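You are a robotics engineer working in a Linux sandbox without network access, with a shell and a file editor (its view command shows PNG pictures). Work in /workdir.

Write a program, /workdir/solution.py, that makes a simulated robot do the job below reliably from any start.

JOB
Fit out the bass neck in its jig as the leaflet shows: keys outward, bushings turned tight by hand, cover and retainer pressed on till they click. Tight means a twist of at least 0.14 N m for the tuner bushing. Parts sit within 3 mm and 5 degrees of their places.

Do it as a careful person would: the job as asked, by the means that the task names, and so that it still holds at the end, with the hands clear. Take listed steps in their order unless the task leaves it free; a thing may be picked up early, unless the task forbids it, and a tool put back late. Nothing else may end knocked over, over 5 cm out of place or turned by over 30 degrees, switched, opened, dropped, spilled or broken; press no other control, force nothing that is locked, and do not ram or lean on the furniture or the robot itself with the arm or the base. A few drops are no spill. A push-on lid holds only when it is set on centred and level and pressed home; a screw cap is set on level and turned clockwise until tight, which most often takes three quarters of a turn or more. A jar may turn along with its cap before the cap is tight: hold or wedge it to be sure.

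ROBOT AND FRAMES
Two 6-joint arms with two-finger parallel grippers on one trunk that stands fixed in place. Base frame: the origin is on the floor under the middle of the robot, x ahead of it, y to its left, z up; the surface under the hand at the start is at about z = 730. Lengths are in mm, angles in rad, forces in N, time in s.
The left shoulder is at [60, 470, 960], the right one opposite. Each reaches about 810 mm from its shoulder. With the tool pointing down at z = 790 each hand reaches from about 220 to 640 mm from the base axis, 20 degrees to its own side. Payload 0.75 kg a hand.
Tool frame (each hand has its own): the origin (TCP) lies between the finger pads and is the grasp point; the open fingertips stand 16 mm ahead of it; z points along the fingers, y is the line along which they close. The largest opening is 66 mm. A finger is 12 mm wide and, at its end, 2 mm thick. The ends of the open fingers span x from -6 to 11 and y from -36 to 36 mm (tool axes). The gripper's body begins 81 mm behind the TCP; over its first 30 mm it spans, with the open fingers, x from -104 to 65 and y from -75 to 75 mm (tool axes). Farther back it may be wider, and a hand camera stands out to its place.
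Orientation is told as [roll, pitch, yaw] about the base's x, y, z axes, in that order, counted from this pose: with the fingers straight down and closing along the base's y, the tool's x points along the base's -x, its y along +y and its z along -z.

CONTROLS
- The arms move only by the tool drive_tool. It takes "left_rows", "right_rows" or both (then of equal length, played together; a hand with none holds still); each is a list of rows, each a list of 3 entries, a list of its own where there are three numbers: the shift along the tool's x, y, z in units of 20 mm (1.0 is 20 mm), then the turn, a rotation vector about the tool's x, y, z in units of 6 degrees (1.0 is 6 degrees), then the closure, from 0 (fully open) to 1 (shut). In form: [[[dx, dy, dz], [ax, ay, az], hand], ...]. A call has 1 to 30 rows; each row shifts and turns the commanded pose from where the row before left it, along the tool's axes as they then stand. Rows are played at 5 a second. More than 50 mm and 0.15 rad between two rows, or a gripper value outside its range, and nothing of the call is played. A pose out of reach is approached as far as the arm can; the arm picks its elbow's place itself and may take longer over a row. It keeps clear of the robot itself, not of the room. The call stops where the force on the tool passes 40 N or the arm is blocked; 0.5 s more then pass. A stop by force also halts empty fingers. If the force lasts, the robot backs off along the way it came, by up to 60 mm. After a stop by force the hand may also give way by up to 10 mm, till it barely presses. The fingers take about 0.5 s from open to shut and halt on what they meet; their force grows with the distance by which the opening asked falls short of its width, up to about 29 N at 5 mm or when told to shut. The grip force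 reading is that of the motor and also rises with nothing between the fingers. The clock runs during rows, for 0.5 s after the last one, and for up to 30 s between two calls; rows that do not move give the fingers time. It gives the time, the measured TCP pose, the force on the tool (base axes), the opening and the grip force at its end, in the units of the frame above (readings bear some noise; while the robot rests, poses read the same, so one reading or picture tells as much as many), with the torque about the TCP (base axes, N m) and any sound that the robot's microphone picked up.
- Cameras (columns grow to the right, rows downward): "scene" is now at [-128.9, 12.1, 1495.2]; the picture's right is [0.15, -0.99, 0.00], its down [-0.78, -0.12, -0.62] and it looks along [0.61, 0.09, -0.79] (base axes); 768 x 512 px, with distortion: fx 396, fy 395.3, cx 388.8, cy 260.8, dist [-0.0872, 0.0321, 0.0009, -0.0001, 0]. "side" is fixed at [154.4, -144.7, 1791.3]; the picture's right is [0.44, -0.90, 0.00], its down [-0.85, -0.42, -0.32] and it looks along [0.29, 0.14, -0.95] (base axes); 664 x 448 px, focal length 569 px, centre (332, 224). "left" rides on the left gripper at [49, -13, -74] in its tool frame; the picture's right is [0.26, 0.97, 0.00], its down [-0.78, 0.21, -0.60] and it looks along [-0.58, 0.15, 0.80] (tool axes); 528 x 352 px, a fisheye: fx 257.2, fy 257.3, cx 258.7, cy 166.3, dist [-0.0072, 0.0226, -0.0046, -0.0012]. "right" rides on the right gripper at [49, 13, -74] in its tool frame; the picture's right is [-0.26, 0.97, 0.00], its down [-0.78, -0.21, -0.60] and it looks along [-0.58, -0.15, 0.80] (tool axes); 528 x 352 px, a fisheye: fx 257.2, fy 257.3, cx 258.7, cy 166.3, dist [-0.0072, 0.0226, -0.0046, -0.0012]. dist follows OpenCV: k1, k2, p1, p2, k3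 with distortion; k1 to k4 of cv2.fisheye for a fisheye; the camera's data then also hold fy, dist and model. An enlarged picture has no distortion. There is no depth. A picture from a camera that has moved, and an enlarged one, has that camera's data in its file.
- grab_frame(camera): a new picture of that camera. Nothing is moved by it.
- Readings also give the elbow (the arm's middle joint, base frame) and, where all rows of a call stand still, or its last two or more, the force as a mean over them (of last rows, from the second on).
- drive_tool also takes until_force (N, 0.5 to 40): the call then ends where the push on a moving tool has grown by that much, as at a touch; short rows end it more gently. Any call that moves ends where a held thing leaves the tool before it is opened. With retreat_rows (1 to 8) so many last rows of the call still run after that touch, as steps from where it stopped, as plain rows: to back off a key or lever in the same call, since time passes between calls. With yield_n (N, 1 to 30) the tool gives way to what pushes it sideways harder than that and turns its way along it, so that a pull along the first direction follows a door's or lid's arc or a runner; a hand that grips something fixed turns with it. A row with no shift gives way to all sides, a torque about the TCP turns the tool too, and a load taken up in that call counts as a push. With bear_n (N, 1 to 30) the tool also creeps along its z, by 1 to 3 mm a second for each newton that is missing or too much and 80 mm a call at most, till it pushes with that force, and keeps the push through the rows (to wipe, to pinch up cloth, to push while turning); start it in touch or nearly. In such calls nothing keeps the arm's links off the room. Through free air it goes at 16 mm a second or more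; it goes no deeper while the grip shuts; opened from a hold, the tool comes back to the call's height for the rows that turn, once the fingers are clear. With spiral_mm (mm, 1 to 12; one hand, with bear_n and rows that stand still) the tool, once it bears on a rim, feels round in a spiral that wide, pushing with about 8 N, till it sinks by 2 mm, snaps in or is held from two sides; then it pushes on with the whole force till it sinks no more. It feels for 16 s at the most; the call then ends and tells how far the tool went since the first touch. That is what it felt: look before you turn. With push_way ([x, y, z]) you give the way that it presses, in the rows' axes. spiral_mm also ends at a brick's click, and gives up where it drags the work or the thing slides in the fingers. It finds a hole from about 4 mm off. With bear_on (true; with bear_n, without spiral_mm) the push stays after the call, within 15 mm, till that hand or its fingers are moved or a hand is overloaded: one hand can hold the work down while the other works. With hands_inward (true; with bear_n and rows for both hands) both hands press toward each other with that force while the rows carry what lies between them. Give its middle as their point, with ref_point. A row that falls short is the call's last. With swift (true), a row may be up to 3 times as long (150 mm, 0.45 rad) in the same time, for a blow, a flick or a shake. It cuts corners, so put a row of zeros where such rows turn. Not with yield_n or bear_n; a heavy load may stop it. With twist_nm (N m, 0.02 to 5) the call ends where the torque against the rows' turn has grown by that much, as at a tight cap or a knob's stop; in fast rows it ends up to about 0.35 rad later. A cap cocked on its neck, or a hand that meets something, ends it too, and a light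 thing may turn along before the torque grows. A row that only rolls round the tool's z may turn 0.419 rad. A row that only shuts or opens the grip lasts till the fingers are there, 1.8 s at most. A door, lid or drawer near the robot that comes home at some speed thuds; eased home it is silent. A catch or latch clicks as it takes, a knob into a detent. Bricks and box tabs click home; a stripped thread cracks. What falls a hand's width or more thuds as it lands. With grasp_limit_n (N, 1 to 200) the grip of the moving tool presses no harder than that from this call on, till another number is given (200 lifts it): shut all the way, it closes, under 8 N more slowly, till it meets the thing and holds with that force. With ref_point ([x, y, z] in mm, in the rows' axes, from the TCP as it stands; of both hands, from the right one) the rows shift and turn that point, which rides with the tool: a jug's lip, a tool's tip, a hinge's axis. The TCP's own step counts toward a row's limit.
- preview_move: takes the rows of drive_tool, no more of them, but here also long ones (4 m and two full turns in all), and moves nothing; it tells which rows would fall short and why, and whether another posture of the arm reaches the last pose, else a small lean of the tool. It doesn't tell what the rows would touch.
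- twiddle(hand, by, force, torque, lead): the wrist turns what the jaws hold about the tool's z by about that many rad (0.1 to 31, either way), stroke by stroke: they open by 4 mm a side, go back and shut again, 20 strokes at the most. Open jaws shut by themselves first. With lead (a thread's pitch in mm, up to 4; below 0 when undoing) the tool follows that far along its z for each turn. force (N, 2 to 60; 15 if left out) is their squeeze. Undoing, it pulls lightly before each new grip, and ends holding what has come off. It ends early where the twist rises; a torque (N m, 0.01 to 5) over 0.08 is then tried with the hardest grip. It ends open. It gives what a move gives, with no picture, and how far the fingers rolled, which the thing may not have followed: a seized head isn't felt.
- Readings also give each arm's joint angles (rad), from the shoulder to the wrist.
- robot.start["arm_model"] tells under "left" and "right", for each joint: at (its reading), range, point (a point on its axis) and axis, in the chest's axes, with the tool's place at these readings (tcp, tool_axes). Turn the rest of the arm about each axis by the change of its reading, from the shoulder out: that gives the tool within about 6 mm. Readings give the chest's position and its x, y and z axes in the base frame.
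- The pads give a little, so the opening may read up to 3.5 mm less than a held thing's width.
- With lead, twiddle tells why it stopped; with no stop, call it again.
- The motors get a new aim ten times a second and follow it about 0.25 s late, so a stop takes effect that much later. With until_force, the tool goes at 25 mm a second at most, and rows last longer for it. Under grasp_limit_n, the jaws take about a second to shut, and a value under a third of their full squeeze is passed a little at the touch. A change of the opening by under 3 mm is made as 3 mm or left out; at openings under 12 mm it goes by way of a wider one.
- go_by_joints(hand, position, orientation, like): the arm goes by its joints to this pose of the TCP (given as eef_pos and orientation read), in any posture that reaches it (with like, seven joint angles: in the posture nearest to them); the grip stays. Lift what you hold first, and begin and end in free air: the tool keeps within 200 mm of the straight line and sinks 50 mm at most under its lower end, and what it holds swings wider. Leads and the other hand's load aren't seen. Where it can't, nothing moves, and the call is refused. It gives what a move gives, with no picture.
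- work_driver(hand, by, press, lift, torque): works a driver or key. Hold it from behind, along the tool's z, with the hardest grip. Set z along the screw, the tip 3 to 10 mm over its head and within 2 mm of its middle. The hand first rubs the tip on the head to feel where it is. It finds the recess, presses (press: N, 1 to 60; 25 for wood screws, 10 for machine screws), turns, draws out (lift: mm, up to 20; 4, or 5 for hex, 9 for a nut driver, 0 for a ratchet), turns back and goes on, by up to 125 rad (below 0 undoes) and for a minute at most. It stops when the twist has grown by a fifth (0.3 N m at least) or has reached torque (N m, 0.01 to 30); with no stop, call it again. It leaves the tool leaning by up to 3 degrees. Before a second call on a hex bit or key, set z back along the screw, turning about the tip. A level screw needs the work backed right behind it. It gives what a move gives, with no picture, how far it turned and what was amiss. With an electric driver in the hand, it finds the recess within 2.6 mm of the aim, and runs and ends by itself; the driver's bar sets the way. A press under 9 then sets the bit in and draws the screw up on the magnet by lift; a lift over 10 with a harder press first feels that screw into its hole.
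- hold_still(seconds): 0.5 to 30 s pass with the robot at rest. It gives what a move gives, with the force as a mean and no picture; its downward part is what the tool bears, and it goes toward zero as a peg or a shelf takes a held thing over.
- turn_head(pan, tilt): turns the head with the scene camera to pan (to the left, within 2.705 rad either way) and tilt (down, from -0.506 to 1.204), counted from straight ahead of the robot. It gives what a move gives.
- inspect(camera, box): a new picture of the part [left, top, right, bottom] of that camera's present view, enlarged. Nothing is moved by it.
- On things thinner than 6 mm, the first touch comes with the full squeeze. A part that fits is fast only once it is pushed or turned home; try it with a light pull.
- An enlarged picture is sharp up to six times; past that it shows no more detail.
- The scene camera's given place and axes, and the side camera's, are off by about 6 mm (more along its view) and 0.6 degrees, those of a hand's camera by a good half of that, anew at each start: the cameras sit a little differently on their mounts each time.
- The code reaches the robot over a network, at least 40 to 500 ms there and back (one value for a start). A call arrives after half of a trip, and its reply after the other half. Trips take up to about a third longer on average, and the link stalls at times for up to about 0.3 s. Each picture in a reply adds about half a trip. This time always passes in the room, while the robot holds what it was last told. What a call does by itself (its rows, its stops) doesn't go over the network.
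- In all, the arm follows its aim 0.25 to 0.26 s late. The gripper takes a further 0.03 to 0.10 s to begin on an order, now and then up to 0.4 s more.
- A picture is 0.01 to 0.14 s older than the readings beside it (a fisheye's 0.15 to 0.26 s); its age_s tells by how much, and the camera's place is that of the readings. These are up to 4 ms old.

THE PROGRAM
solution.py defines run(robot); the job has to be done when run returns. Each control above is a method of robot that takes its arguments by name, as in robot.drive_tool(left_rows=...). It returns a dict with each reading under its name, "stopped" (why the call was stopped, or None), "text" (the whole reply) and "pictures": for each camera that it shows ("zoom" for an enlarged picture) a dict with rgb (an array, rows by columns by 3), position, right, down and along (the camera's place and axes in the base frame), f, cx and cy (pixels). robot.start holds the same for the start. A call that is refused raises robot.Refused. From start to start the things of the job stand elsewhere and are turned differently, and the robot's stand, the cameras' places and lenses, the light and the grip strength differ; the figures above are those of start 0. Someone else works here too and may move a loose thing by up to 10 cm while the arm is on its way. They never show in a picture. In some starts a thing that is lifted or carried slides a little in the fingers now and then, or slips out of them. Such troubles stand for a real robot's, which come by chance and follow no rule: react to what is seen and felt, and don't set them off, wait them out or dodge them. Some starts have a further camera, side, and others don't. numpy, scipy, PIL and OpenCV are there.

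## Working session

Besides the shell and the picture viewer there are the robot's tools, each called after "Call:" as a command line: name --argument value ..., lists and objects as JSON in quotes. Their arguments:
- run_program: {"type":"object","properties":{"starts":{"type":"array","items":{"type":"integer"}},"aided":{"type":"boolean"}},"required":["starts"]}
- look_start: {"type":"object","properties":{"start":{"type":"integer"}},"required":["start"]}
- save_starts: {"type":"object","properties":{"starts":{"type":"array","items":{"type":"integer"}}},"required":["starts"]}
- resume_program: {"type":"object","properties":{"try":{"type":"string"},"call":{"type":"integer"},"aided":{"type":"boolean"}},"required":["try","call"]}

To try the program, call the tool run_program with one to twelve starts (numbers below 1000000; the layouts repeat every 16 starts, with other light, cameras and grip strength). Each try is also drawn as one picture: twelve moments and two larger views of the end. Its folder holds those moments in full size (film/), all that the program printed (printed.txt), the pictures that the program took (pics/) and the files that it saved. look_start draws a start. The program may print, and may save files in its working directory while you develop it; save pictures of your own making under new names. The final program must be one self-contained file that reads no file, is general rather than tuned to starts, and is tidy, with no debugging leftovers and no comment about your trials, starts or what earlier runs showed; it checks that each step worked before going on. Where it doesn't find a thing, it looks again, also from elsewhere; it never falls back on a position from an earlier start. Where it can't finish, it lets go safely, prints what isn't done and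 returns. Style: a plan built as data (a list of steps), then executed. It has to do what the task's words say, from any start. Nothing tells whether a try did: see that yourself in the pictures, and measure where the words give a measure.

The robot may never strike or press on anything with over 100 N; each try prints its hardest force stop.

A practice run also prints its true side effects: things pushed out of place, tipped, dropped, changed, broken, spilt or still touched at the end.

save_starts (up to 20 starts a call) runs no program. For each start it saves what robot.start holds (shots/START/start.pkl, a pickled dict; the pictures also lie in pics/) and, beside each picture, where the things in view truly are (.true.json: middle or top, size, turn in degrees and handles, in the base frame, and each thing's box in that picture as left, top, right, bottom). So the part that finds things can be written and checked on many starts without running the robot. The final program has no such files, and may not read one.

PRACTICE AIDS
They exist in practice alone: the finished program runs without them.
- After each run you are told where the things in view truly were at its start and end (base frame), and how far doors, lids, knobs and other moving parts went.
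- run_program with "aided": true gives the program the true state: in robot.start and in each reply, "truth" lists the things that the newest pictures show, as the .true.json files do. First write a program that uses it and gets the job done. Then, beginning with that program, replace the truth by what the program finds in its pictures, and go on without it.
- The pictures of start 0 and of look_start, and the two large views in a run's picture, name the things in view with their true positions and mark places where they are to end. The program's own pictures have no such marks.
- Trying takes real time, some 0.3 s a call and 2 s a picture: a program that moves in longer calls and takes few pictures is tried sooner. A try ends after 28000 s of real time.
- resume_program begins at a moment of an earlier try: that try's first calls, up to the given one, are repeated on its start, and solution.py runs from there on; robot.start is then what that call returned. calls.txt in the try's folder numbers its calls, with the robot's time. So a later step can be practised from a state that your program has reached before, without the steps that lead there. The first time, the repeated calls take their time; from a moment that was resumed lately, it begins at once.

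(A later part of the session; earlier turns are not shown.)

```bash
cd /workdir; for d in runs/069*; do echo $d; grep -E "look|base" $d/log.txt | cut -c1-170 | awk '/look/{printf "%s ",$NF;next}{print "\n"$0}'; done; dev/final; cp solution.py backup/solution_070.py; cp -r src backup/src_070; python -m pyflakes solution.py 2>/dev/null | head; wc -l solution.py; sed -n 1,200p src/i_plan.py
```

```text
runs/069_start519
kit:0.67/856 kit:0.75/1690 kit:0.74/2554 kit:0.69/1427 kit:0.79/2051 kit:0.81/1670 kit:0.63/2196 kit:0.88/1413 kit:0.95/1659 kit:0.95/1499 kit:0.93/1193 kit:0.87/1552 kit:0.95/1808 kit:0.94/2121 
left base [-5.85 0.26 12.93 | -0.2 0.1 0.3] joints [-0.64  0.06 -0.23  4.38 -0.93 -2.67] mount [-0.41 0.32 -0.52 | -0.0 0.3 0.1]

right base [-9.12 6.09 10.24 | 0.3 0.2 -0.3] joints [-1.54 -0.26 -0.55  3.58  2.3  -0.82] mount [1.87 -0.22 -3.21 | -0.3 0.2 -0.1]
runs/069_start548
kit:0.67/979 kit:0.77/1419 kit:0.80/2134 kit:0.78/1396 kit:0.81/1964 kit:0.83/1635 kit:0.63/2266 kit:0.87/1444 kit:0.89/1333 kit:0.91/1858 kit:0.91/1807 kit:0.78/1777 kit:0.72/2629 kit:0.90/1863 
left base [7.39 -6.19 4.68 | -0.3 0.0 0.2] joints [-0.61  0.12 -0.24  2.18  2.27 -5.18] mount [-0.11 -3.19 -1.60 | 0.3 -0.2 0.3]

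right base [10.81 0.22 1.45 | -0.0 -0.2 -0.0] joints [-0.16  0.17  0.04  0.15  2.35 -1.84] mount [0.38 -3.64 3.61 | 0.1 -0.3 0.1]
runs/069_start551
kit:0.69/1037 kit:0.79/1740 kit:0.75/2555 kit:0.72/1377 kit:0.80/2082 kit:0.81/1659 kit:0.67/2005 kit:0.88/1366 kit:0.90/1680 kit:0.94/1641 kit:0.91/1215 kit:0.84/1678 kit:0.89/2308 kit:0.93/2149 
left base [-8.69 -5.66 2.48 | -0.3 0.1 0.7] joints [-1.39  0.03 -0.15  4.3  -0.96 -2.63] mount [0.38 0.84 -2.45 | 0.4 0.3 -0.1]

right base [2.25 2.73 -0.32 | 0.3 0.2 -0.3] joints [-0.51 -0.08 -0.72  3.55  2.37 -1.07] mount [3.19 -0.59 -2.23 | -0.2 -0.0 -0.1]
runs/069_start558
kit:0.67/786 kit:0.71/901 kit:0.83/2068 kit:0.85/1997 kit:0.83/1647 kit:0.85/1501 kit:0.68/2139 kit:0.90/1202 kit:0.90/1690 kit:0.92/1879 kit:0.94/1790 kit:0.88/1452 kit:0.89/2080 kit:0.96/1788 
left base [-9.42 -0.57 12.64 | -0.2 -0.1 0.2] joints [-0.14  0.27 -0.28  0.37 -0.37  2.69] mount [-0.43 -1.50 -3.57 | 0.2 0.1 -0.5]

right base [-6.88 4.98 10.88 | -0.0 -0.2 0.2] joints [ 0.32  0.13  0.28 -2.03 -0.07  1.85] mount [2.18 5.25 -6.69 | 0.1 0.4 0.4]
2625 solution.py
# ------------------------------------------------------------------ regrasping

TIP = np.array([3.7, 0.0, 16.0])
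TURNS = np.arange(24) * 15 * DEG
# The costs of a grip that is better avoided by moving the part first, and of one with a finger far below the other.
POOR, ROLLED_GRIP = 3.0, 15.0


def across(turns):
    return [np.array([np.cos(a), np.sin(a), 0.0]) for a in turns]


class Pinch:
    """Two faces to hold a part by: their middle, the line across them, and how far the tips pass.
    With corner, it is the tips' lowest corner that passes, and the middle lies so far inside that corner.
    Steep limits the tool's slant."""

    def __init__(self, point, axis, width, depth, cost=0.0, corner=False, inside=1.6, steep=False):
        self.point, self.axis, self.width = np.array(point, float), axis, width
        self.depth, self.cost, self.corner, self.inside, self.steep = depth, cost, corner, inside, steep

    def turned(self, S):
        return Pinch(apply(S, self.point), apply(S, self.axis), self.width, self.depth, self.cost)

    def tools(self):
        """The tool poses, in the part's frame, that make this pinch."""
        first = unit(np.cross(self.axis, np.cross(self.axis, Z if abs(self.axis[2]) < 0.9 else X)))
        for angle in np.arange(72) * 5 * DEG:
            z = rot(angle * self.axis) @ first
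            R = np.c_[np.cross(self.axis, z), self.axis, z]
            if self.corner:
                down = R.T @ Z * np.sign(z[2])
                outward = (5.2 - self.inside) * X + (self.inside - 0.6) * down * down[0]
                contact = TIP + np.clip(down[0] / 0.2, -1, 1) * outward - self.depth * down
            else:
                contact = TIP - self.depth * Z
            if not self.steep or abs(z[2]) > 0.85:
                yield pose(R, self.point - R @ contact)


def resting(shape, up):
    """The pose of a shape that rests on the plane z = 0 with this direction of its own upward."""
    up = unit(np.array(up, float))
    R = rot(unit(np.cross(up, Z) + 1e-9 * X) * angle_between(up, Z))
    return pose(R, -(R @ shape.middle) * (1, 1, 0) - Z * (shape.corners @ up).min())


class Kind:
    """How parts of one kind lie and can be held. Stands are the upward directions with which they can be set down,
    leans those from which they fall on to a stand, and lies those in which they may be found.
    They look the same after 1/folds of a turn, and may be let fall by drop. A squeeze of more than touch
    may shoot them out of the fingers unless they sit well in them."""

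    def __init__(self, name, count, stands, lies, pinches, leans=(), folds=1, drop=0.0, touch=200):
        self.shape, self.count, self.stands, self.lies, self.leans = SHAPES[name], count, stands, lies, leans
        self.pinches, self.folds, self.drop, self.touch = pinches, folds, drop, touch

    def tip_over(self, up, other):
        """The least angle by which a part has to be tipped to change one upward direction for another."""
        return min(angle_between(rz(2 * np.pi * k / self.folds) @ up, np.array(other)) for k in range(self.folds))

    def rests(self, ups):
        """The poses, turned all round, in which a part rests at the origin with these directions upward."""
        return [at(0, 0, 0, turn) @ resting(self.shape, up) for up in ups
                for turn in (TURNS[:len(TURNS) // self.folds] if abs(up[2]) == 1 else TURNS)]

    def grips(self):
        """All tool poses round the part at which only the pads touch it, with their pinches."""
        grips = [(G, pinch) for pinch in self.pinches for G in pinch.tools()
                 if all(room_between(shape, G @ place, self.shape, np.eye(4), 1.0) > 0
                        for shape, place in hand_at(pinch.width + 1.5 + 30 * abs(pinch.axis[2])))]
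        turns = [at(0, 0, 0, 2 * np.pi * k / self.folds) for k in range(self.folds)]
        return (np.array([S @ G for S in turns for G, _ in grips]),
                [pinch.turned(S) for S in turns for _, pinch in grips])


KINDS = {
    "neck": Kind("neck", 1, [], [Z], [Pinch((0, NECK_BALANCE, 17), side * ry(roll * DEG) @ X, 50.8, 8, abs(roll) / 5)
                                      for side in (1, -1) for roll in (0, 4, 8, -4, -8)]),
    "tuner": Kind("tuner", 5, [Z], [Z, (0.11, 0.92, -0.37), (-0.21, -0.95, -0.22), (-0.2, -0.98, 0), (0.14, 0.99, 0),
                                    (0.99, 0, -0.11), (-0.61, 0, -0.79)],
                  [Pinch((0, 0, height), axis, 9.2, depth, cost) for axis in across(TURNS)
                   for height, depth, cost in ((33, 8, 0), (29, 4, 1.2), (48, 4, 2))],
                  leans=[(0, 0.37, 0.93), (0, -0.37, 0.93), (0.37, 0, 0.93)]),
    "washer": Kind("washer", 5, [Z], [Z],
                   [Pinch((0, 0, 1), Y, 21.5, 3.5, 0, True), Pinch((0, 0, 1), Y, 21.5, 0.8, 1, True, inside=-0.7)],
                   folds=24, drop=3.5, touch=12),
    "bushing": Kind("bushing", 5, [Z, Y], [Z, -Z, Y, (0, 0.95, 0.32)],
                    [Pinch((0, 0, 13.6), Y, 18.9, 2.0, 0, True), Pinch((0, 0, 13.6), X, 21.5, 3.5, POOR),
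                     Pinch((0, 0, 2), X, 11.8, 8.0, POOR)], leans=[X], folds=6),
    "nut": Kind("nut", 1, [Z, Y], [Z, -Z, Y],
                [Pinch((0, 0, 7), Y, 5, 1.5, 0, True), Pinch((12, 0, 7), Y, 5, 1.5, 1.0, True),
                 Pinch((-12, 0, 7), Y, 5, 1.5, 1.0, True), Pinch((0, 0, 5.5), X, 45.3, 2, 0.3, True),
                 Pinch((0, 1, 4.5), X, 45.3, 0, 1.5), Pinch((0, -1, 4.5), X, 45.3, 0, 1.5),
                 Pinch((0, 3.5, 5.5), X, 45.3, 2, 0.8, steep=True), Pinch((0, -3.5, 5.5), X, 45.3, 2, 0.8, steep=True)],
                leans=[(0, 0.26, 0.97), (0, 0.87, -0.5)], folds=2, drop=1.0, touch=10),
    "cover": Kind("cover", 1, [Z, (0.95, 0, 0.3), (-0.95, 0, 0.3)],
                  [Z, -Z, (0.83, 0.13, 0.54), (-0.83, 0.13, 0.54), (0.65, 0, 0.76), (-0.65, 0, 0.76),
                   (0.99, 0.16, 0), (-0.99, 0.16, 0)],
                  [Pinch((0, 0, 8.4), side * axis, width, depth, cost, True) for side in (1, -1)
                   for axis, width, depth, cost in ((Y, 30.8, 2.7, 0), (Y, 30.8, 1.4, 0.9), (X, 18.3, 4.5, POOR))],
                  leans=[(0.97, 0.16, -0.17), (-0.97, 0.16, -0.17)], drop=2.5, touch=10),
    "retainer": Kind("retainer", 1, [Z, X], [Z, -Z, X, (0.88, 0, 0.47)], [Pinch((0, 0, 14.3), Y, 16, 3.0, 0, True)],
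                     folds=24, drop=1.0, touch=10),
}
PALM_CORNERS = np.vstack([np.c_[corners, np.ones(8)] for _, _, corners in SHAPES["palm"].solids])


def tip_corners(width):
    return np.array([[x, y, TIP[2]] for x in (-1.5, 8.9) for y in (-width / 2, width / 2)])


class Carry:
    """One hand takes a part by a grip and sets it down at a pose, which may be its final one."""

    def __init__(self, arm, grip, pinch, goal, final, poor):
        self.arm, self.grip, self.pinch, self.goal, self.final, self.poor = arm, grip, pinch, goal, final, poor


class Planner:
    """Finds the cheapest chain of carries that brings a part to one of its goals."""

    def __init__(self, cell, part):
        self.cell, self.part, self.kind = cell, part, KINDS[part.kind]
        self.grips, self.pinches = self.kind.grips
        self.arms = list(cell.arms.values())
        self.extra = np.array([pinch.cost for pinch in self.pinches])
        self.tips = np.array([apply(G, tip_corners(pinch.width)) for G, pinch in zip(self.grips, self.pinches)])

    def heights(self, points, floor):
        """How far points are above a level floor, or with none given, from whatever stands there."""
        if floor is not None:
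            return points[..., 2] - floor
        return self.cell.clearance(points.reshape(-1, 3), self.part, 0.0).reshape(points.shape[:2])

    def costs(self, T, floor=None):
        """For each hand and grip, how awkward it is to take the part at T, and to leave it there."""
        slant = np.arccos(np.clip(-self.grips[:, :3, 2] @ T[2, :3], -1, 1))
        low = (T[2] @ self.grips @ PALM_CORNERS.T).min(1)
        upright = np.flatnonzero((slant < 62 * DEG) & (low > (TABLE_Z if floor is None else -1)))
        costs = np.full((2, 2, len(self.grips)), np.inf, np.float32)
        if len(upright):
            tools, tips = T @ self.grips[upright], apply(T, self.tips[upright])
            awkward = 1 + (slant / (40 * DEG)) ** 2 + np.clip(1 - low / 10, 0, 1) + self.extra
            plain = [awkward[upright] + arm.strain(tools) for arm in self.arms]
            for table, rise in zip(costs, (0.0, self.kind.drop)):
                table[:, upright] = np.where(self.heights(tips + rise * Z, floor).min(1) > -0.3, plain, np.inf)
            costs[0][:, upright] += ROLLED_GRIP * (np.abs(tools[:, 2, 1]) > 0.4)
        return costs.reshape(2, -1)

    def crowding(self, T, index, leaving):
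        """The cost of what stands near a grip that takes or leaves the part at T."""
        index %= len(self.grips)
        tool, width, drop = T @ self.grips[index], self.pinches[index].width, self.kind.drop * leaving
        if min(self.cell.room(shifted(tool, drop * Z), opening, self.part, cap=1.0) for opening in (width, width + 4)) < -0.4:
            return np.inf
        room = self.cell.room(shifted(tool, 8 * Z), width + 10, self.part, cap=7.0)
        cost = np.inf if room < 0.5 else (1 - room / 7) ** 2 * 2
        if leaving or cost == np.inf:
            return cost
        cramped = self.cell.room(shifted(tool, 1.5 * Z), width + 8, self.part, cap=1.0) < 0
        return cost + POOR * cramped + 0.6 * (LEEWAY - self.cell.leeway(tool, width, self.part)[0])

    def spots(self):
        """Places where the part may be set down on its way, each with the height of the floor round it."""
        places = [(x, y, z) for x, z in ((JIG_X, POCKET_Z), (66, 0), (0, 0))
                  for y in range(-300, 101, 40) if z == 0 or y > -140]
        pegs = [T for T in WASHER_PEGS if self.part.kind == "washer"
                and all(length(other.centre - T[:3, 3]) > 20 for other in self.cell.parts("washer") if other is not self.part)]
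        return [(T, T[2, 3]) for T in self.cell.roomy(places, self.part)] + [(T, 0.0) for T in pegs]

    def plan(self, goals):
        """The first carry of the best chain, if there is one. Ever more ways to set the part down are tried as needed."""
        part, kind, count = self.part, self.kind, len(self.grips)
        places = [part.T, *goals]
        table = [self.costs(T) for T in places]
        for tool in self.cell.grips_tried:
            apart = np.linalg.norm((part.T @ self.grips - tool) * (20, 20, 20, 1), axis=(1, 2))
            table[0][0] += np.tile(1.5 * (apart < 16) + 1.5 * (apart < 5), 2)
        for costs in table[1:]:
            costs[1] += 16 * np.tile(self.extra >= POOR, 2)
        cost, chain = self.search(places, np.array(table), len(goals), 1, 1)
        leans = [up for up in kind.leans if part.T[2, 2] < 0.9 and kind.tip_over(part.T[2, :3], up) > 35 * DEG]
        for ups, bearable in ((kind.stands, 7), (leans, 7), (kind.lies[1:], 40)):
            if cost > bearable and ups:
                for (spot, floor), rest in itertools.product(self.spots(), kind.rests(ups)):
                    places.append(spot @ rest)
                    table.append(self.costs(places[-1], floor))
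                longer = self.search(places, np.array(table), len(goals), 2, 5)
                cost, chain = longer if longer[0] + (ups is kind.stands) < cost else (cost, chain)
        if chain is None:
            return None
        (_, taken), (place, left) = chain[:2]
        grip, pinch = self.grips[taken % count], self.pinches[taken % count]
        return Carry(self.arms[taken // count], grip, pinch, places[place] @ self.grips[left % count] @ inv(grip),
                     place <= len(goals), pinch.cost + self.crowding(part.T, taken, False) >= POOR)

    def search(self, places, table, goals, fewest, most):
        """The cost and the (place, grip) pairs of the cheapest of the shortest chains of carries.
```

```bash
cd /workdir; grep -cE "Proxy|checkpoint|pickle|open\(" solution.py; tail -16 solution.py; head -30 solution.py; ls runs | grep -E "start(56[0-9]|57[0-5])$"
```

```text
0
    return True


def run(robot):
    fitter, worked, tries = Fitter(robot), set(), collections.Counter()
    while True:
        undone = [step for step in PLAN
                  if (len(fitter.parts(step.kind, True)) < step.count if step.kind else step not in worked)]
        if not undone or tries[undone[0]] == ATTEMPTS:
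            break
        tries[undone[0]] += 1
        if attempt(fitter, undone[0]):
            worked.add(undone[0])
    with contextlib.suppress(*fitter.faults):
        fitter.park_both()
    print("Not done: " + "; ".join(step.name for step in undone) + "." if undone else "The neck is fitted out.")
"""Fits out the bass neck in its jig: tuners, neck, washers, bushings, nut, cover and retainer.

Things are found by fitting models of their edges to the pictures. The same fits teach a Kalman filter
where the hands and their cameras truly are, which the readings tell only roughly. A planner chooses
hands, grips and regrasps. The steps are listed in PLAN at the end; each is checked by sight, twist or
sound, and is tried again if it has not worked. Lengths are in millimetres; poses are 4 x 4 matrices.
"""
import collections
import contextlib
import functools
import itertools
import re

import cv2
import numpy as np
from scipy.spatial.transform import Rotation

# ------------------------------------------------------------------ geometry

DEG = np.pi / 180
X, Y, Z = np.eye(3)


def rot(vector):
    return cv2.Rodrigues(np.array(vector, float))[0]


def rotvec(R):
    return Rotation.from_matrix(R).as_rotvec()
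```

Call:
run_program --starts '[564,565,566,567,568,569,570,571,572,573,574,575]'

```text
start 564: the program ran to its end; ended at 2636 s after 1137 calls; force stops 0; side effects: none; picture: runs/070_start564/film.png
truly, at the start (base frame, mm): bass neck middle [444.0, 96.0, 753.0], turned -90.0 degrees; bass tuner middle [690.0, 390.0, 766.0], turned -90.0 degrees; tuner washer middle [516.0, 325.0, 749.0], turned -90.0 degrees; bass tuner middle [690.0, 328.0, 766.0], turned -90.0 degrees; tuner washer middle [516.0, 269.0, 749.0], turned -90.0 degrees; bass tuner middle [690.0, 266.0, 766.0], turned -90.0 degrees; tuner washer middle [516.0, 213.0, 749.0], turned -90.0 degrees; bass tuner middle [707.0, 142.0, 766.0], turned 133.0 degrees; tuner washer middle [516.0, 157.0, 749.0], turned -90.0 degrees; bass tuner middle [775.0, 313.0, 766.0], turned -152.0 degrees; tuner washer middle [516.0, 101.0, 749.0], turned -90.0 degrees; bone nut middle [412.0, -385.0, 744.0], turned 50.0 degrees; tuner bushing middle [552.0, -262.0, 748.0], turned 85.0 degrees; tuner bushing middle [575.0, -360.0, 748.0], turned 145.0 degrees; tuner bushing middle [597.0, -297.0, 748.0], turned -90.0 degrees; tuner bushing middle [639.0, -313.0, 748.0], turned 105.0 degrees
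truly, at the end (base frame, mm): bass neck middle [590.0, 96.0, 780.0], turned -90.0 degrees; bass tuner middle [635.0, -112.0, 778.0], turned -91.0 degrees; tuner washer middle [613.0, -105.0, 783.0], turned 179.0 degrees; bass tuner middle [635.0, -164.0, 778.0], turned -91.0 degrees; tuner washer middle [613.0, -157.0, 783.0], turned -137.0 degrees; bass tuner middle [635.0, -216.0, 778.0], turned -92.0 degrees; tuner washer middle [614.0, -209.0, 783.0], turned -153.0 degrees; bass tuner middle [546.0, -187.0, 778.0], turned 87.0 degrees; tuner washer middle [567.0, -143.0, 783.0], turned -59.0 degrees; bass tuner middle [546.0, -135.0, 778.0], turned 87.0 degrees; tuner washer middle [567.0, -195.0, 783.0], turned -152.0 degrees; bone nut middle [593.0, -27.0, 793.0], turned -90.0 degrees; tuner bushing middle [567.0, -195.0, 782.0], turned 32.0 degrees; tuner bushing middle [613.0, -105.0, 782.0], turned -171.0 degrees; tuner bushing middle [567.0, -143.0, 782.0], turned -146.0 degrees; tuner bushing middle [614.0, -209.0, 782.0], turned 93.0 degrees
The neck is fitted out.

start 565: the program ran to its end; ended at 2483 s after 1011 calls; force stops 0; side effects: none; picture: runs/070_start565/film.png
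truly, at the start (base frame, mm): bass neck middle [344.0, 45.0, 753.0], turned -90.0 degrees; bass tuner middle [626.0, 381.0, 766.0], turned 45.0 degrees; tuner washer middle [416.0, 275.0, 749.0], turned -90.0 degrees; bass tuner middle [590.0, 278.0, 766.0], turned -90.0 degrees; tuner washer middle [416.0, 219.0, 749.0], turned -90.0 degrees; bass tuner middle [590.0, 216.0, 766.0], turned -90.0 degrees; tuner washer middle [416.0, 163.0, 749.0], turned -90.0 degrees; bass tuner middle [590.0, 154.0, 766.0], turned -90.0 degrees; tuner washer middle [416.0, 107.0, 749.0], turned -90.0 degrees; bass tuner middle [590.0, 92.0, 766.0], turned -90.0 degrees; tuner washer middle [416.0, 51.0, 749.0], turned -90.0 degrees; bone nut middle [358.0, -315.0, 744.0], turned 92.0 degrees; tuner bushing middle [405.0, -327.0, 748.0], turned -4.0 degrees; tuner bushing middle [453.0, -403.0, 748.0], turned -90.0 degrees; tuner bushing middle [504.0, -376.0, 748.0], turned 120.0 degrees; tuner bushing middle [541.0, -403.0, 748.0], turned -90.0 degrees
truly, at the end (base frame, mm): bass neck middle [489.0, 45.0, 780.0], turned -90.0 degrees; bass tuner middle [445.0, -185.0, 778.0], turned 87.0 degrees; tuner washer middle [513.0, -155.0, 783.0], turned -176.0 degrees; bass tuner middle [534.0, -163.0, 778.0], turned -92.0 degrees; tuner washer middle [512.0, -259.0, 783.0], turned 162.0 degrees; bass tuner middle [445.0, -237.0, 778.0], turned 87.0 degrees; tuner washer middle [466.0, -245.0, 783.0], turned 121.0 degrees; bass tuner middle [534.0, -215.0, 778.0], turned -91.0 degrees; tuner washer middle [513.0, -207.0, 783.0], turned -77.0 degrees; bass tuner middle [534.0, -267.0, 778.0], turned -91.0 degrees; tuner washer middle [466.0, -193.0, 783.0], turned -73.0 degrees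; bone nut middle [489.0, -78.0, 793.0], turned -90.0 degrees; tuner bushing middle [466.0, -245.0, 782.0], turned -25.0 degrees; tuner bushing middle [512.0, -207.0, 782.0], turned -125.0 degrees; tuner bushing middle [512.0, -259.0, 782.0], turned 106.0 degrees; tuner bushing middle [513.0, -155.0, 782.0], turned -144.0 degrees
The neck is fitted out.

start 566: the program ran to its end; ended at 3295 s after 1323 calls; force stops 0; side effects: none; picture: runs/070_start566/film.png
truly, at the start (base frame, mm): bass neck middle [344.0, 145.0, 753.0], turned -90.0 degrees; bass tuner middle [661.0, 459.0, 766.0], turned -70.0 degrees; tuner washer middle [416.0, 375.0, 749.0], turned -90.0 degrees; bass tuner middle [590.0, 378.0, 766.0], turned -90.0 degrees; tuner washer middle [416.0, 319.0, 749.0], turned -90.0 degrees; bass tuner middle [689.0, 297.0, 766.0], turned -140.0 degrees; tuner washer middle [416.0, 263.0, 749.0], turned -90.0 degrees; bass tuner middle [590.0, 254.0, 766.0], turned -90.0 degrees; tuner washer middle [416.0, 207.0, 749.0], turned -90.0 degrees; bass tuner middle [590.0, 192.0, 766.0], turned -90.0 degrees; tuner washer middle [416.0, 151.0, 749.0], turned -90.0 degrees; bone nut middle [582.0, -143.0, 744.0], turned 19.0 degrees; tuner bushing middle [409.0, -247.0, 748.0], turned -90.0 degrees; tuner bushing middle [458.0, -341.0, 748.0], turned 127.0 degrees; tuner bushing middle [497.0, -247.0, 748.0], turned -90.0 degrees; tuner bushing middle [520.0, -351.0, 738.0], turned 88.0 degrees
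truly, at the end (base frame, mm): bass neck middle [490.0, 145.0, 780.0], turned -90.0 degrees; bass tuner middle [445.0, -85.0, 778.0], turned 87.0 degrees; tuner washer middle [512.0, -107.0, 783.0], turned -163.0 degrees; bass tuner middle [534.0, -114.0, 778.0], turned -91.0 degrees; tuner washer middle [513.0, -159.0, 783.0], turned 148.0 degrees; bass tuner middle [445.0, -137.0, 778.0], turned 87.0 degrees; tuner washer middle [466.0, -145.0, 783.0], turned -141.0 degrees; bass tuner middle [534.0, -166.0, 778.0], turned -90.0 degrees; tuner washer middle [466.0, -93.0, 783.0], turned 178.0 degrees; bass tuner middle [534.0, -62.0, 778.0], turned -92.0 degrees; tuner washer middle [513.0, -55.0, 783.0], turned -137.0 degrees; bone nut middle [489.0, 23.0, 793.0], turned 90.0 degrees; tuner bushing middle [466.0, -93.0, 782.0], turned 153.0 degrees; tuner bushing middle [513.0, -55.0, 782.0], turned 126.0 degrees; tuner bushing middle [512.0, -159.0, 782.0], turned -135.0 degrees; tuner bushing middle [513.0, -107.0, 782.0], turned 139.0 degrees
Could not set the nut in its slot: the nut does not go in.
The neck is fitted out.

start 567: the program ran to its end; ended at 2644 s after 1055 calls; force stops 0; side effects: none; picture: runs/070_start567/film.png
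truly, at the start (base frame, mm): bass neck middle [394.0, 46.0, 753.0], turned -90.0 degrees; bass tuner middle [634.0, 376.0, 766.0], turned 178.0 degrees; tuner washer middle [466.0, 275.0, 749.0], turned -90.0 degrees; bass tuner middle [640.0, 278.0, 766.0], turned -90.0 degrees; tuner washer middle [466.0, 219.0, 749.0], turned -90.0 degrees; bass tuner middle [640.0, 216.0, 766.0], turned -90.0 degrees; tuner washer middle [466.0, 163.0, 749.0], turned -90.0 degrees; bass tuner middle [740.0, 193.0, 766.0], turned -58.0 degrees; tuner washer middle [466.0, 107.0, 749.0], turned -90.0 degrees; bass tuner middle [640.0, 92.0, 766.0], turned -90.0 degrees; tuner washer middle [466.0, 51.0, 749.0], turned -90.0 degrees; bone nut middle [595.0, -348.0, 744.0], turned -35.0 degrees; tuner bushing middle [438.0, -354.0, 748.0], turned -122.0 degrees; tuner bushing middle [472.0, -453.0, 738.0], turned 162.0 degrees; tuner bushing middle [552.0, -366.0, 748.0], turned -104.0 degrees; tuner bushing middle [579.0, -496.0, 738.0], turned -15.0 degrees
truly, at the end (base frame, mm): bass neck middle [539.0, 45.0, 780.0], turned -90.0 degrees; bass tuner middle [495.0, -185.0, 778.0], turned 87.0 degrees; tuner washer middle [563.0, -155.0, 783.0], turned -92.0 degrees; bass tuner middle [495.0, -237.0, 778.0], turned 87.0 degrees; tuner washer middle [563.0, -207.0, 783.0], turned -121.0 degrees; bass tuner middle [584.0, -215.0, 778.0], turned -92.0 degrees; tuner washer middle [563.0, -259.0, 783.0], turned -48.0 degrees; bass tuner middle [584.0, -163.0, 778.0], turned -92.0 degrees; tuner washer middle [516.0, -193.0, 783.0], turned -168.0 degrees; bass tuner middle [584.0, -267.0, 778.0], turned -92.0 degrees; tuner washer middle [516.0, -245.0, 783.0], turned -62.0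 degrees; bone nut middle [538.0, -78.0, 793.0], turned -90.0 degrees; tuner bushing middle [516.0, -193.0, 782.0], turned -139.0 degrees; tuner bushing middle [563.0, -259.0, 782.0], turned 147.0 degrees; tuner bushing middle [516.0, -245.0, 782.0], turned -146.0 degrees; tuner bushing middle [563.0, -155.0, 782.0], turned 155.0 degrees
The neck is fitted out.

start 568: the program ran to its end; ended at 2367 s after 1035 calls; force stops 0; side effects: none; picture: runs/070_start568/film.png
truly, at the start (base frame, mm): bass neck middle [344.0, 195.0, 753.0], turned -90.0 degrees; bass tuner middle [643.0, 551.0, 764.0], turned -123.0 degrees; tuner washer middle [416.0, 425.0, 749.0], turned -90.0 degrees; bass tuner middle [590.0, 428.0, 766.0], turned -90.0 degrees; tuner washer middle [416.0, 369.0, 749.0], turned -90.0 degrees; bass tuner middle [647.0, 375.0, 766.0], turned 88.0 degrees; tuner washer middle [416.0, 313.0, 749.0], turned -90.0 degrees; bass tuner middle [590.0, 304.0, 766.0], turned -90.0 degrees; tuner washer middle [416.0, 257.0, 749.0], turned -90.0 degrees; bass tuner middle [677.0, 234.0, 766.0], turned -80.0 degrees; tuner washer middle [416.0, 201.0, 749.0], turned -90.0 degrees; bone nut middle [354.0, -303.0, 734.0], turned 92.0 degrees; tuner bushing middle [404.0, -165.0, 748.0], turned -136.0 degrees; tuner bushing middle [418.0, -330.0, 738.0], turned 15.0 degrees; tuner bushing middle [478.0, -189.0, 748.0], turned 51.0 degrees; tuner bushing middle [514.0, -265.0, 748.0], turned 175.0 degrees
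truly, at the end (base frame, mm): bass neck middle [490.0, 195.0, 780.0], turned -90.0 degrees; bass tuner middle [446.0, -88.0, 778.0], turned 88.0 degrees; tuner washer middle [513.0, -109.0, 783.0], turned 152.0 degrees; bass tuner middle [535.0, -116.0, 778.0], turned -91.0 degrees; tuner washer middle [467.0, -95.0, 783.0], turned -176.0 degrees; bass tuner middle [445.0, -35.0, 778.0], turned 88.0 degrees; tuner washer middle [513.0, -57.0, 783.0], turned 133.0 degrees; bass tuner middle [535.0, -64.0, 778.0], turned -92.0 degrees; tuner washer middle [513.0, -5.0, 783.0], turned 167.0 degrees; bass tuner middle [535.0, -12.0, 778.0], turned -92.0 degrees; tuner washer middle [467.0, -43.0, 783.0], turned -167.0 degrees; bone nut middle [489.0, 72.0, 793.0], turned -90.0 degrees; tuner bushing middle [467.0, -43.0, 782.0], turned -107.0 degrees; tuner bushing middle [513.0, -5.0, 782.0], turned -155.0 degrees; tuner bushing middle [467.0, -95.0, 782.0], turned -26.0 degrees; tuner bushing middle [513.0, -57.0, 782.0], turned 140.0 degrees
The neck is fitted out.

start 569: the program ran to its end; ended at 2608 s after 1138 calls; force stops 0; side effects: none; picture: runs/070_start569/film.png
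truly, at the start (base frame, mm): bass neck middle [345.0, -5.0, 753.0], turned -90.0 degrees; bass tuner middle [600.0, 232.0, 766.0], turned -49.0 degrees; tuner washer middle [417.0, 225.0, 749.0], turned -90.0 degrees; bass tuner middle [619.0, 370.0, 759.0], turned 54.0 degrees; tuner washer middle [417.0, 169.0, 749.0], turned -90.0 degrees; bass tuner middle [588.0, 29.0, 766.0], turned -78.0 degrees; tuner washer middle [417.0, 113.0, 749.0], turned -90.0 degrees; bass tuner middle [662.0, 133.0, 766.0], turned 111.0 degrees; tuner washer middle [417.0, 57.0, 749.0], turned -90.0 degrees; bass tuner middle [681.0, 50.0, 766.0], turned -108.0 degrees; tuner washer middle [417.0, 1.0, 749.0], turned -90.0 degrees; bone nut middle [271.0, -372.0, 734.0], turned 1.0 degrees; tuner bushing middle [417.0, -377.0, 748.0], turned -96.0 degrees; tuner bushing middle [461.0, -446.0, 748.0], turned -81.0 degrees; tuner bushing middle [519.0, -399.0, 748.0], turned 166.0 degrees; tuner bushing middle [541.0, -453.0, 748.0], turned -90.0 degrees
truly, at the end (base frame, mm): bass neck middle [490.0, -5.0, 780.0], turned -90.0 degrees; bass tuner middle [445.0, -288.0, 778.0], turned 88.0 degrees; tuner washer middle [466.0, -243.0, 783.0], turned 44.0 degrees; bass tuner middle [534.0, -213.0, 778.0], turned -92.0 degrees; tuner washer middle [466.0, -295.0, 783.0], turned -34.0 degrees; bass tuner middle [534.0, -317.0, 778.0], turned -90.0 degrees; tuner washer middle [512.0, -206.0, 783.0], turned -152.0 degrees; bass tuner middle [445.0, -236.0, 778.0], turned 88.0 degrees; tuner washer middle [512.0, -309.0, 783.0], turned 179.0 degrees; bass tuner middle [534.0, -265.0, 778.0], turned -91.0 degrees; tuner washer middle [512.0, -258.0, 783.0], turned -152.0 degrees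; bone nut middle [489.0, -128.0, 793.0], turned -90.0 degrees; tuner bushing middle [466.0, -295.0, 782.0], turned -140.0 degrees; tuner bushing middle [512.0, -310.0, 782.0], turned -80.0 degrees; tuner bushing middle [466.0, -244.0, 782.0], turned 113.0 degrees; tuner bushing middle [512.0, -258.0, 782.0], turned -97.0 degrees
Could not turn bushing 2 tight: a bushing is not where it was seen.
Could not press the cover on: the cover is not in its hole.
Could not press the cover on: the fingers do not get round the cover.
Could not press the cover on: the cover does not go in.
The neck is fitted out.

start 570: the program ran to its end; ended at 2169 s after 914 calls; force stops 0; side effects: none; picture: runs/070_start570/film.png
truly, at the start (base frame, mm): bass neck middle [294.0, 95.0, 753.0], turned -90.0 degrees; bass tuner middle [545.0, 363.0, 766.0], turned 173.0 degrees; tuner washer middle [366.0, 325.0, 749.0], turned -90.0 degrees; bass tuner middle [622.0, 368.0, 766.0], turned 3.0 degrees; tuner washer middle [366.0, 269.0, 749.0], turned -90.0 degrees; bass tuner middle [540.0, 266.0, 766.0], turned -90.0 degrees; tuner washer middle [366.0, 213.0, 749.0], turned -90.0 degrees; bass tuner middle [540.0, 204.0, 766.0], turned -90.0 degrees; tuner washer middle [366.0, 157.0, 749.0], turned -90.0 degrees; bass tuner middle [626.0, 178.0, 766.0], turned 173.0 degrees; tuner washer middle [366.0, 101.0, 749.0], turned -90.0 degrees; bone nut middle [366.0, -164.0, 744.0], turned 14.0 degrees; tuner bushing middle [385.0, -323.0, 748.0], turned -72.0 degrees; tuner bushing middle [415.0, -405.0, 738.0], turned 21.0 degrees; tuner bushing middle [445.0, -332.0, 748.0], turned -158.0 degrees; tuner bushing middle [485.0, -402.0, 738.0], turned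 -1.0 degrees
truly, at the end (base frame, mm): bass neck middle [439.0, 95.0, 780.0], turned -90.0 degrees; bass tuner middle [395.0, -136.0, 778.0], turned 87.0 degrees; tuner washer middle [416.0, -195.0, 783.0], turned -148.0 degrees; bass tuner middle [484.0, -165.0, 778.0], turned -92.0 degrees; tuner washer middle [463.0, -209.0, 783.0], turned -101.0 degrees; bass tuner middle [484.0, -113.0, 778.0], turned -92.0 degrees; tuner washer middle [463.0, -105.0, 783.0], turned 162.0 degrees; bass tuner middle [484.0, -217.0, 778.0], turned -92.0 degrees; tuner washer middle [463.0, -157.0, 783.0], turned -167.0 degrees; bass tuner middle [395.0, -188.0, 778.0], turned 87.0 degrees; tuner washer middle [416.0, -144.0, 783.0], turned -146.0 degrees; bone nut middle [439.0, -28.0, 793.0], turned 90.0 degrees; tuner bushing middle [463.0, -209.0, 782.0], turned -67.0 degrees; tuner bushing middle [463.0, -105.0, 782.0], turned -68.0 degrees; tuner bushing middle [416.0, -144.0, 782.0], turned 171.0 degrees; tuner bushing middle [463.0, -157.0, 782.0], turned -6.0 degrees
The neck is fitted out.

start 571: the program ran to its end; ended at 2192 s after 968 calls; force stops 0; side effects: none; picture: runs/070_start571/film.png
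truly, at the start (base frame, mm): bass neck middle [294.0, 145.0, 753.0], turned -90.0 degrees; bass tuner middle [557.0, 470.0, 766.0], turned -3.0 degrees; tuner washer middle [366.0, 375.0, 749.0], turned -90.0 degrees; bass tuner middle [540.0, 378.0, 766.0], turned -90.0 degrees; tuner washer middle [366.0, 319.0, 749.0], turned -90.0 degrees; bass tuner middle [634.0, 376.0, 766.0], turned -38.0 degrees; tuner washer middle [366.0, 263.0, 749.0], turned -90.0 degrees; bass tuner middle [540.0, 254.0, 766.0], turned -90.0 degrees; tuner washer middle [366.0, 207.0, 749.0], turned -90.0 degrees; bass tuner middle [628.0, 269.0, 766.0], turned -66.0 degrees; tuner washer middle [366.0, 151.0, 749.0], turned -90.0 degrees; bone nut middle [236.0, -287.0, 744.0], turned -123.0 degrees; tuner bushing middle [335.0, -232.0, 748.0], turned 17.0 degrees; tuner bushing middle [403.0, -303.0, 748.0], turned -90.0 degrees; tuner bushing middle [447.0, -247.0, 748.0], turned -90.0 degrees; tuner bushing middle [500.0, -297.0, 748.0], turned -36.0 degrees
truly, at the end (base frame, mm): bass neck middle [440.0, 145.0, 780.0], turned -90.0 degrees; bass tuner middle [395.0, -137.0, 778.0], turned 87.0 degrees; tuner washer middle [462.0, -159.0, 783.0], turned 70.0 degrees; bass tuner middle [395.0, -85.0, 778.0], turned 87.0 degrees; tuner washer middle [416.0, -145.0, 783.0], turned 122.0 degrees; bass tuner middle [484.0, -115.0, 778.0], turned -91.0 degrees; tuner washer middle [462.0, -107.0, 783.0], turned 160.0 degrees; bass tuner middle [484.0, -62.0, 778.0], turned -91.0 degrees; tuner washer middle [416.0, -93.0, 783.0], turned 150.0 degrees; bass tuner middle [483.0, -167.0, 778.0], turned -91.0 degrees; tuner washer middle [462.0, -55.0, 783.0], turned -161.0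 degrees; bone nut middle [440.0, 22.0, 793.0], turned 90.0 degrees; tuner bushing middle [462.0, -159.0, 782.0], turned -69.0 degrees; tuner bushing middle [462.0, -55.0, 782.0], turned 119.0 degrees; tuner bushing middle [416.0, -146.0, 782.0], turned -133.0 degrees; tuner bushing middle [462.0, -107.0, 782.0], turned -85.0 degrees
The neck is fitted out.

start 572: the program ran to its end; ended at 3128 s after 1299 calls; force stops 2, the hardest at 40 N; side effects: none; picture: runs/070_start572/film.png
truly, at the start (base frame, mm): bass neck middle [444.0, 45.0, 753.0], turned -90.0 degrees; bass tuner middle [739.0, 383.0, 766.0], turned -2.0 degrees; tuner washer middle [516.0, 275.0, 749.0], turned -90.0 degrees; bass tuner middle [778.0, 257.0, 766.0], turned -18.0 degrees; tuner washer middle [516.0, 219.0, 749.0], turned -90.0 degrees; bass tuner middle [688.0, 261.0, 766.0], turned 157.0 degrees; tuner washer middle [516.0, 163.0, 749.0], turned -90.0 degrees; bass tuner middle [690.0, 154.0, 766.0], turned -90.0 degrees; tuner washer middle [516.0, 107.0, 749.0], turned -90.0 degrees; bass tuner middle [690.0, 92.0, 766.0], turned -90.0 degrees; tuner washer middle [516.0, 51.0, 749.0], turned -90.0 degrees; bone nut middle [421.0, -376.0, 744.0], turned 90.0 degrees; tuner bushing middle [475.0, -333.0, 748.0], turned 141.0 degrees; tuner bushing middle [581.0, -410.0, 748.0], turned -86.0 degrees; tuner bushing middle [597.0, -347.0, 748.0], turned -90.0 degrees; tuner bushing middle [641.0, -403.0, 748.0], turned -90.0 degrees
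truly, at the end (base frame, mm): bass neck middle [590.0, 45.0, 780.0], turned -90.0 degrees; bass tuner middle [545.0, -185.0, 778.0], turned 87.0 degrees; tuner washer middle [613.0, -155.0, 783.0], turned -46.0 degrees; bass tuner middle [634.0, -163.0, 778.0], turned -92.0 degrees; tuner washer middle [613.0, -207.0, 783.0], turned 164.0 degrees; bass tuner middle [545.0, -238.0, 778.0], turned 90.0 degrees; tuner washer middle [613.0, -259.0, 783.0], turned -95.0 degrees; bass tuner middle [634.0, -215.0, 778.0], turned -92.0 degrees; tuner washer middle [567.0, -193.0, 783.0], turned -159.0 degrees; bass tuner middle [634.0, -267.0, 778.0], turned -92.0 degrees; tuner washer middle [567.0, -245.0, 783.0], turned -180.0 degrees; bone nut middle [591.0, -78.0, 793.0], turned -90.0 degrees; tuner bushing middle [613.0, -259.0, 782.0], turned 33.0 degrees; tuner bushing middle [613.0, -155.0, 782.0], turned -61.0 degrees; tuner bushing middle [567.0, -245.0, 782.0], turned -146.0 degrees; tuner bushing middle [613.0, -207.0, 782.0], turned -149.0 degrees
Could not lay the neck over the posts: stopped in row 3 (left hand): the force on the tool passed its limit at 40 N (the readings are from after the stop); the commanded pose is now the measured one.
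Could not lay the neck over the posts: stopped in row 8 (left hand): the arm was blocked; the commanded pose is now the measured one.
The neck is fitted out.

start 573: the program ran to its end; ended at 2572 s after 1159 calls; force stops 0; side effects: none; picture: runs/070_start573/film.png
truly, at the start (base frame, mm): bass neck middle [344.0, 145.0, 753.0], turned -90.0 degrees; bass tuner middle [690.0, 411.0, 766.0], turned -48.0 degrees; tuner washer middle [416.0, 375.0, 749.0], turned -90.0 degrees; bass tuner middle [590.0, 378.0, 766.0], turned -90.0 degrees; tuner washer middle [416.0, 319.0, 749.0], turned -90.0 degrees; bass tuner middle [651.0, 521.0, 759.0], turned 17.0 degrees; tuner washer middle [416.0, 263.0, 749.0], turned -90.0 degrees; bass tuner middle [644.0, 296.0, 766.0], turned -157.0 degrees; tuner washer middle [416.0, 207.0, 749.0], turned -90.0 degrees; bass tuner middle [605.0, 205.0, 766.0], turned -13.0 degrees; tuner washer middle [416.0, 151.0, 749.0], turned -90.0 degrees; bone nut middle [288.0, -266.0, 744.0], turned -7.0 degrees; tuner bushing middle [430.0, -229.0, 748.0], turned 116.0 degrees; tuner bushing middle [453.0, -303.0, 748.0], turned -90.0 degrees; tuner bushing middle [502.0, -228.0, 748.0], turned -10.0 degrees; tuner bushing middle [517.0, -286.0, 748.0], turned -118.0 degrees
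truly, at the end (base frame, mm): bass neck middle [489.0, 145.0, 780.0], turned -90.0 degrees; bass tuner middle [534.0, -115.0, 778.0], turned -90.0 degrees; tuner washer middle [512.0, -108.0, 783.0], turned -149.0 degrees; bass tuner middle [534.0, -167.0, 778.0], turned -91.0 degrees; tuner washer middle [513.0, -159.0, 783.0], turned -91.0 degrees; bass tuner middle [445.0, -138.0, 778.0], turned 87.0 degrees; tuner washer middle [466.0, -146.0, 783.0], turned -114.0 degrees; bass tuner middle [445.0, -86.0, 778.0], turned 87.0 degrees; tuner washer middle [466.0, -94.0, 783.0], turned 153.0 degrees; bass tuner middle [534.0, -63.0, 778.0], turned -92.0 degrees; tuner washer middle [513.0, -56.0, 783.0], turned -172.0 degrees; bone nut middle [490.0, 22.0, 793.0], turned -90.0 degrees; tuner bushing middle [513.0, -56.0, 782.0], turned 135.0 degrees; tuner bushing middle [512.0, -108.0, 782.0], turned -25.0 degrees; tuner bushing middle [466.0, -146.0, 782.0], turned -87.0 degrees; tuner bushing middle [466.0, -94.0, 782.0], turned -148.0 degrees
Could not press the cover on: the fingers do not get round the cover.
Could not press the cover on: the cover does not click.
The neck is fitted out.

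start 574: the program ran to its end; ended at 2685 s after 1235 calls; force stops 0; side effects: none; picture: runs/070_start574/film.png
truly, at the start (base frame, mm): bass neck middle [344.0, 195.0, 753.0], turned -90.0 degrees; bass tuner middle [590.0, 490.0, 766.0], turned -90.0 degrees; tuner washer middle [416.0, 425.0, 749.0], turned -90.0 degrees; bass tuner middle [590.0, 428.0, 766.0], turned -90.0 degrees; tuner washer middle [416.0, 369.0, 749.0], turned -90.0 degrees; bass tuner middle [679.0, 437.0, 766.0], turned -130.0 degrees; tuner washer middle [416.0, 313.0, 749.0], turned -90.0 degrees; bass tuner middle [675.0, 343.0, 766.0], turned -57.0 degrees; tuner washer middle [416.0, 257.0, 749.0], turned -90.0 degrees; bass tuner middle [590.0, 242.0, 766.0], turned -90.0 degrees; tuner washer middle [416.0, 201.0, 749.0], turned -90.0 degrees; bone nut middle [271.0, -191.0, 734.0], turned 169.0 degrees; tuner bushing middle [388.0, -209.0, 748.0], turned -43.0 degrees; tuner bushing middle [446.0, -291.0, 748.0], turned -173.0 degrees; tuner bushing middle [497.0, -197.0, 748.0], turned -90.0 degrees; tuner bushing middle [543.0, -304.0, 738.0], turned -105.0 degrees
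truly, at the end (base frame, mm): bass neck middle [488.0, 196.0, 780.0], turned -90.0 degrees; bass tuner middle [445.0, -87.0, 778.0], turned 88.0 degrees; tuner washer middle [513.0, -108.0, 783.0], turned 150.0 degrees; bass tuner middle [445.0, -35.0, 778.0], turned 87.0 degrees; tuner washer middle [466.0, -95.0, 783.0], turned 173.0 degrees; bass tuner middle [534.0, -64.0, 778.0], turned -91.0 degrees; tuner washer middle [512.0, -56.0, 783.0], turned 162.0 degrees; bass tuner middle [534.0, -116.0, 778.0], turned -92.0 degrees; tuner washer middle [512.0, -4.0, 783.0], turned 154.0 degrees; bass tuner middle [534.0, -11.0, 778.0], turned -91.0 degrees; tuner washer middle [467.0, -43.0, 783.0], turned 167.0 degrees; bone nut middle [488.0, 73.0, 793.0], turned 90.0 degrees; tuner bushing middle [466.0, -43.0, 782.0], turned 17.0 degrees; tuner bushing middle [513.0, -56.0, 782.0], turned -103.0 degrees; tuner bushing middle [513.0, -108.0, 782.0], turned -144.0 degrees; tuner bushing middle [513.0, -4.0, 782.0], turned -170.0 degrees
Could not set tuner 5 in its pocket, key outward: the tuner does not go in.
Could not set the nut in its slot: the fingers do not get round the nut.
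The neck is fitted out.

start 575: the program ran to its end; ended at 2211 s after 938 calls; force stops 0; side effects: none; picture: runs/070_start575/film.png
truly, at the start (base frame, mm): bass neck middle [294.0, 195.0, 753.0], turned -90.0 degrees; bass tuner middle [536.0, 504.0, 766.0], turned 36.0 degrees; tuner washer middle [366.0, 425.0, 749.0], turned -90.0 degrees; bass tuner middle [540.0, 428.0, 766.0], turned -90.0 degrees; tuner washer middle [366.0, 369.0, 749.0], turned -90.0 degrees; bass tuner middle [582.0, 314.0, 766.0], turned 87.0 degrees; tuner washer middle [366.0, 313.0, 749.0], turned -90.0 degrees; bass tuner middle [630.0, 463.0, 766.0], turned -113.0 degrees; tuner washer middle [366.0, 257.0, 749.0], turned -90.0 degrees; bass tuner middle [582.0, 241.0, 766.0], turned -26.0 degrees; tuner washer middle [366.0, 201.0, 749.0], turned -90.0 degrees; bone nut middle [245.0, -202.0, 744.0], turned 52.0 degrees; tuner bushing middle [378.0, -171.0, 748.0], turned -4.0 degrees; tuner bushing middle [408.0, -233.0, 748.0], turned -111.0 degrees; tuner bushing middle [447.0, -197.0, 748.0], turned -90.0 degrees; tuner bushing middle [462.0, -290.0, 748.0], turned 164.0 degrees
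truly, at the end (base frame, mm): bass neck middle [439.0, 195.0, 780.0], turned -90.0 degrees; bass tuner middle [484.0, -116.0, 778.0], turned -90.0 degrees; tuner washer middle [462.0, -109.0, 783.0], turned 118.0 degrees; bass tuner middle [484.0, -64.0, 778.0], turned -90.0 degrees; tuner washer middle [416.0, -95.0, 783.0], turned 165.0 degrees; bass tuner middle [395.0, -36.0, 778.0], turned 87.0 degrees; tuner washer middle [462.0, -57.0, 783.0], turned 140.0 degrees; bass tuner middle [395.0, -88.0, 778.0], turned 87.0 degrees; tuner washer middle [416.0, -43.0, 783.0], turned 172.0 degrees; bass tuner middle [484.0, -12.0, 778.0], turned -90.0 degrees; tuner washer middle [462.0, -5.0, 783.0], turned -165.0 degrees; bone nut middle [439.0, 72.0, 793.0], turned -90.0 degrees; tuner bushing middle [416.0, -96.0, 782.0], turned -9.0 degrees; tuner bushing middle [462.0, -57.0, 782.0], turned -57.0 degrees; tuner bushing middle [462.0, -110.0, 782.0], turned -146.0 degrees; tuner bushing middle [463.0, -5.0, 782.0], turned 80.0 degrees
The neck is fitted out.
```

```bash
cd /workdir; grep -n "def fit_nut" -B2 -A75 src/m_job.py; grep -n "def check_small_parts" -A25 src/m_job.py; tail -32 runs/070_start564/calls.txt | awk '{printf "%s:%s:%s ",$1,$2,$4}'; ls runs/070_start564/film
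```

```text
233-        return arm, part, goal
234-
235:    def fit_nut(self):
236-        homes = [at(0, NUT_Y, SLOT_Z, turn) for turn in (0, np.pi)]
237-        if not self.in_place("nut", [self.neck.T @ home for home in homes]):
238-            self.accept(*self.insert("nut", homes, BOARD_Z - SLOT_Z, (3.5, 1.5)))
239-
240-    def click_in(self, kind, home, rim, sinks):
241-        clicks = self.clicks_due.setdefault(kind, self.clicks + 1)
242-        if self.clicks >= clicks and self.in_place(kind, [self.neck.T @ home]):
243-            return
244-        arm, part, goal = self.insert(kind, [home], rim, sinks)
245-        if not self.confirm(arm, part, lambda: length(gap(goal, part.T)[:3] * (1, 1, 0.4)) < 2):
246-            raise Trouble(f"the {kind} is not in its hole")
247-        arm = self.press(part, clicks)
248-        if self.clicks < clicks:
249-            raise Trouble(f"the {kind} does not click")
250-        part.put(goal, spread(0.4, 1, 1, 1))
251-        self.accept(arm, part, goal)
252-
253-    def fit_cover(self):
254-        self.click_in("cover", at(0, COVER_Y, HEAD_Z - TAB_Z), TAB_Z, (3.0, 0.5))
255-
256-    def fit_retainer(self):
257-        self.click_in("retainer", at(*RETAINER_XY, HEAD_Z - PIN_Z), PIN_Z, (3.0, 1.5))
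258-
259-    def check_small_parts(self):
260-        self.recheck("nut", "cover", "retainer")
259:    def check_small_parts(self):
260-        self.recheck("nut", "cover", "retainer")
1106:2581.6:drive_tool 1107:2586.1:drive_tool 1108:2586.4:inspect 1109:2589.3:drive_tool 1110:2591.2:drive_tool 1111:2593.1:drive_tool 1112:2593.4:inspect 1113:2595.4:drive_tool 1114:2598.8:drive_tool 1115:2600.3:drive_tool 1116:2600.5:inspect 1117:2602.8:drive_tool 1118:2604.7:drive_tool 1119:2604.9:inspect 1120:2608.1:drive_tool 1121:2608.3:inspect 1122:2610.9:drive_tool 1123:2612.8:drive_tool 1124:2614.5:drive_tool 1125:2616.0:drive_tool 1126:2617.5:drive_tool 1127:2619.1:drive_tool 1128:2621.0:drive_tool 1129:2621.2:inspect 1130:2624.4:drive_tool 1131:2624.6:inspect 1132:2627.2:drive_tool 1133:2627.4:inspect 1134:2630.0:drive_tool 1135:2630.2:inspect 1136:2635.4:drive_tool 1137:2636.3:go_by_joints 00_0s.png
01_68s.png
02_143s.png
03_236s.png
04_380s.png
05_593s.png
06_956s.png
07_1178s.png
08_1451s.png
09_1791s.png
10_2209s.png
11_2636s.png
```

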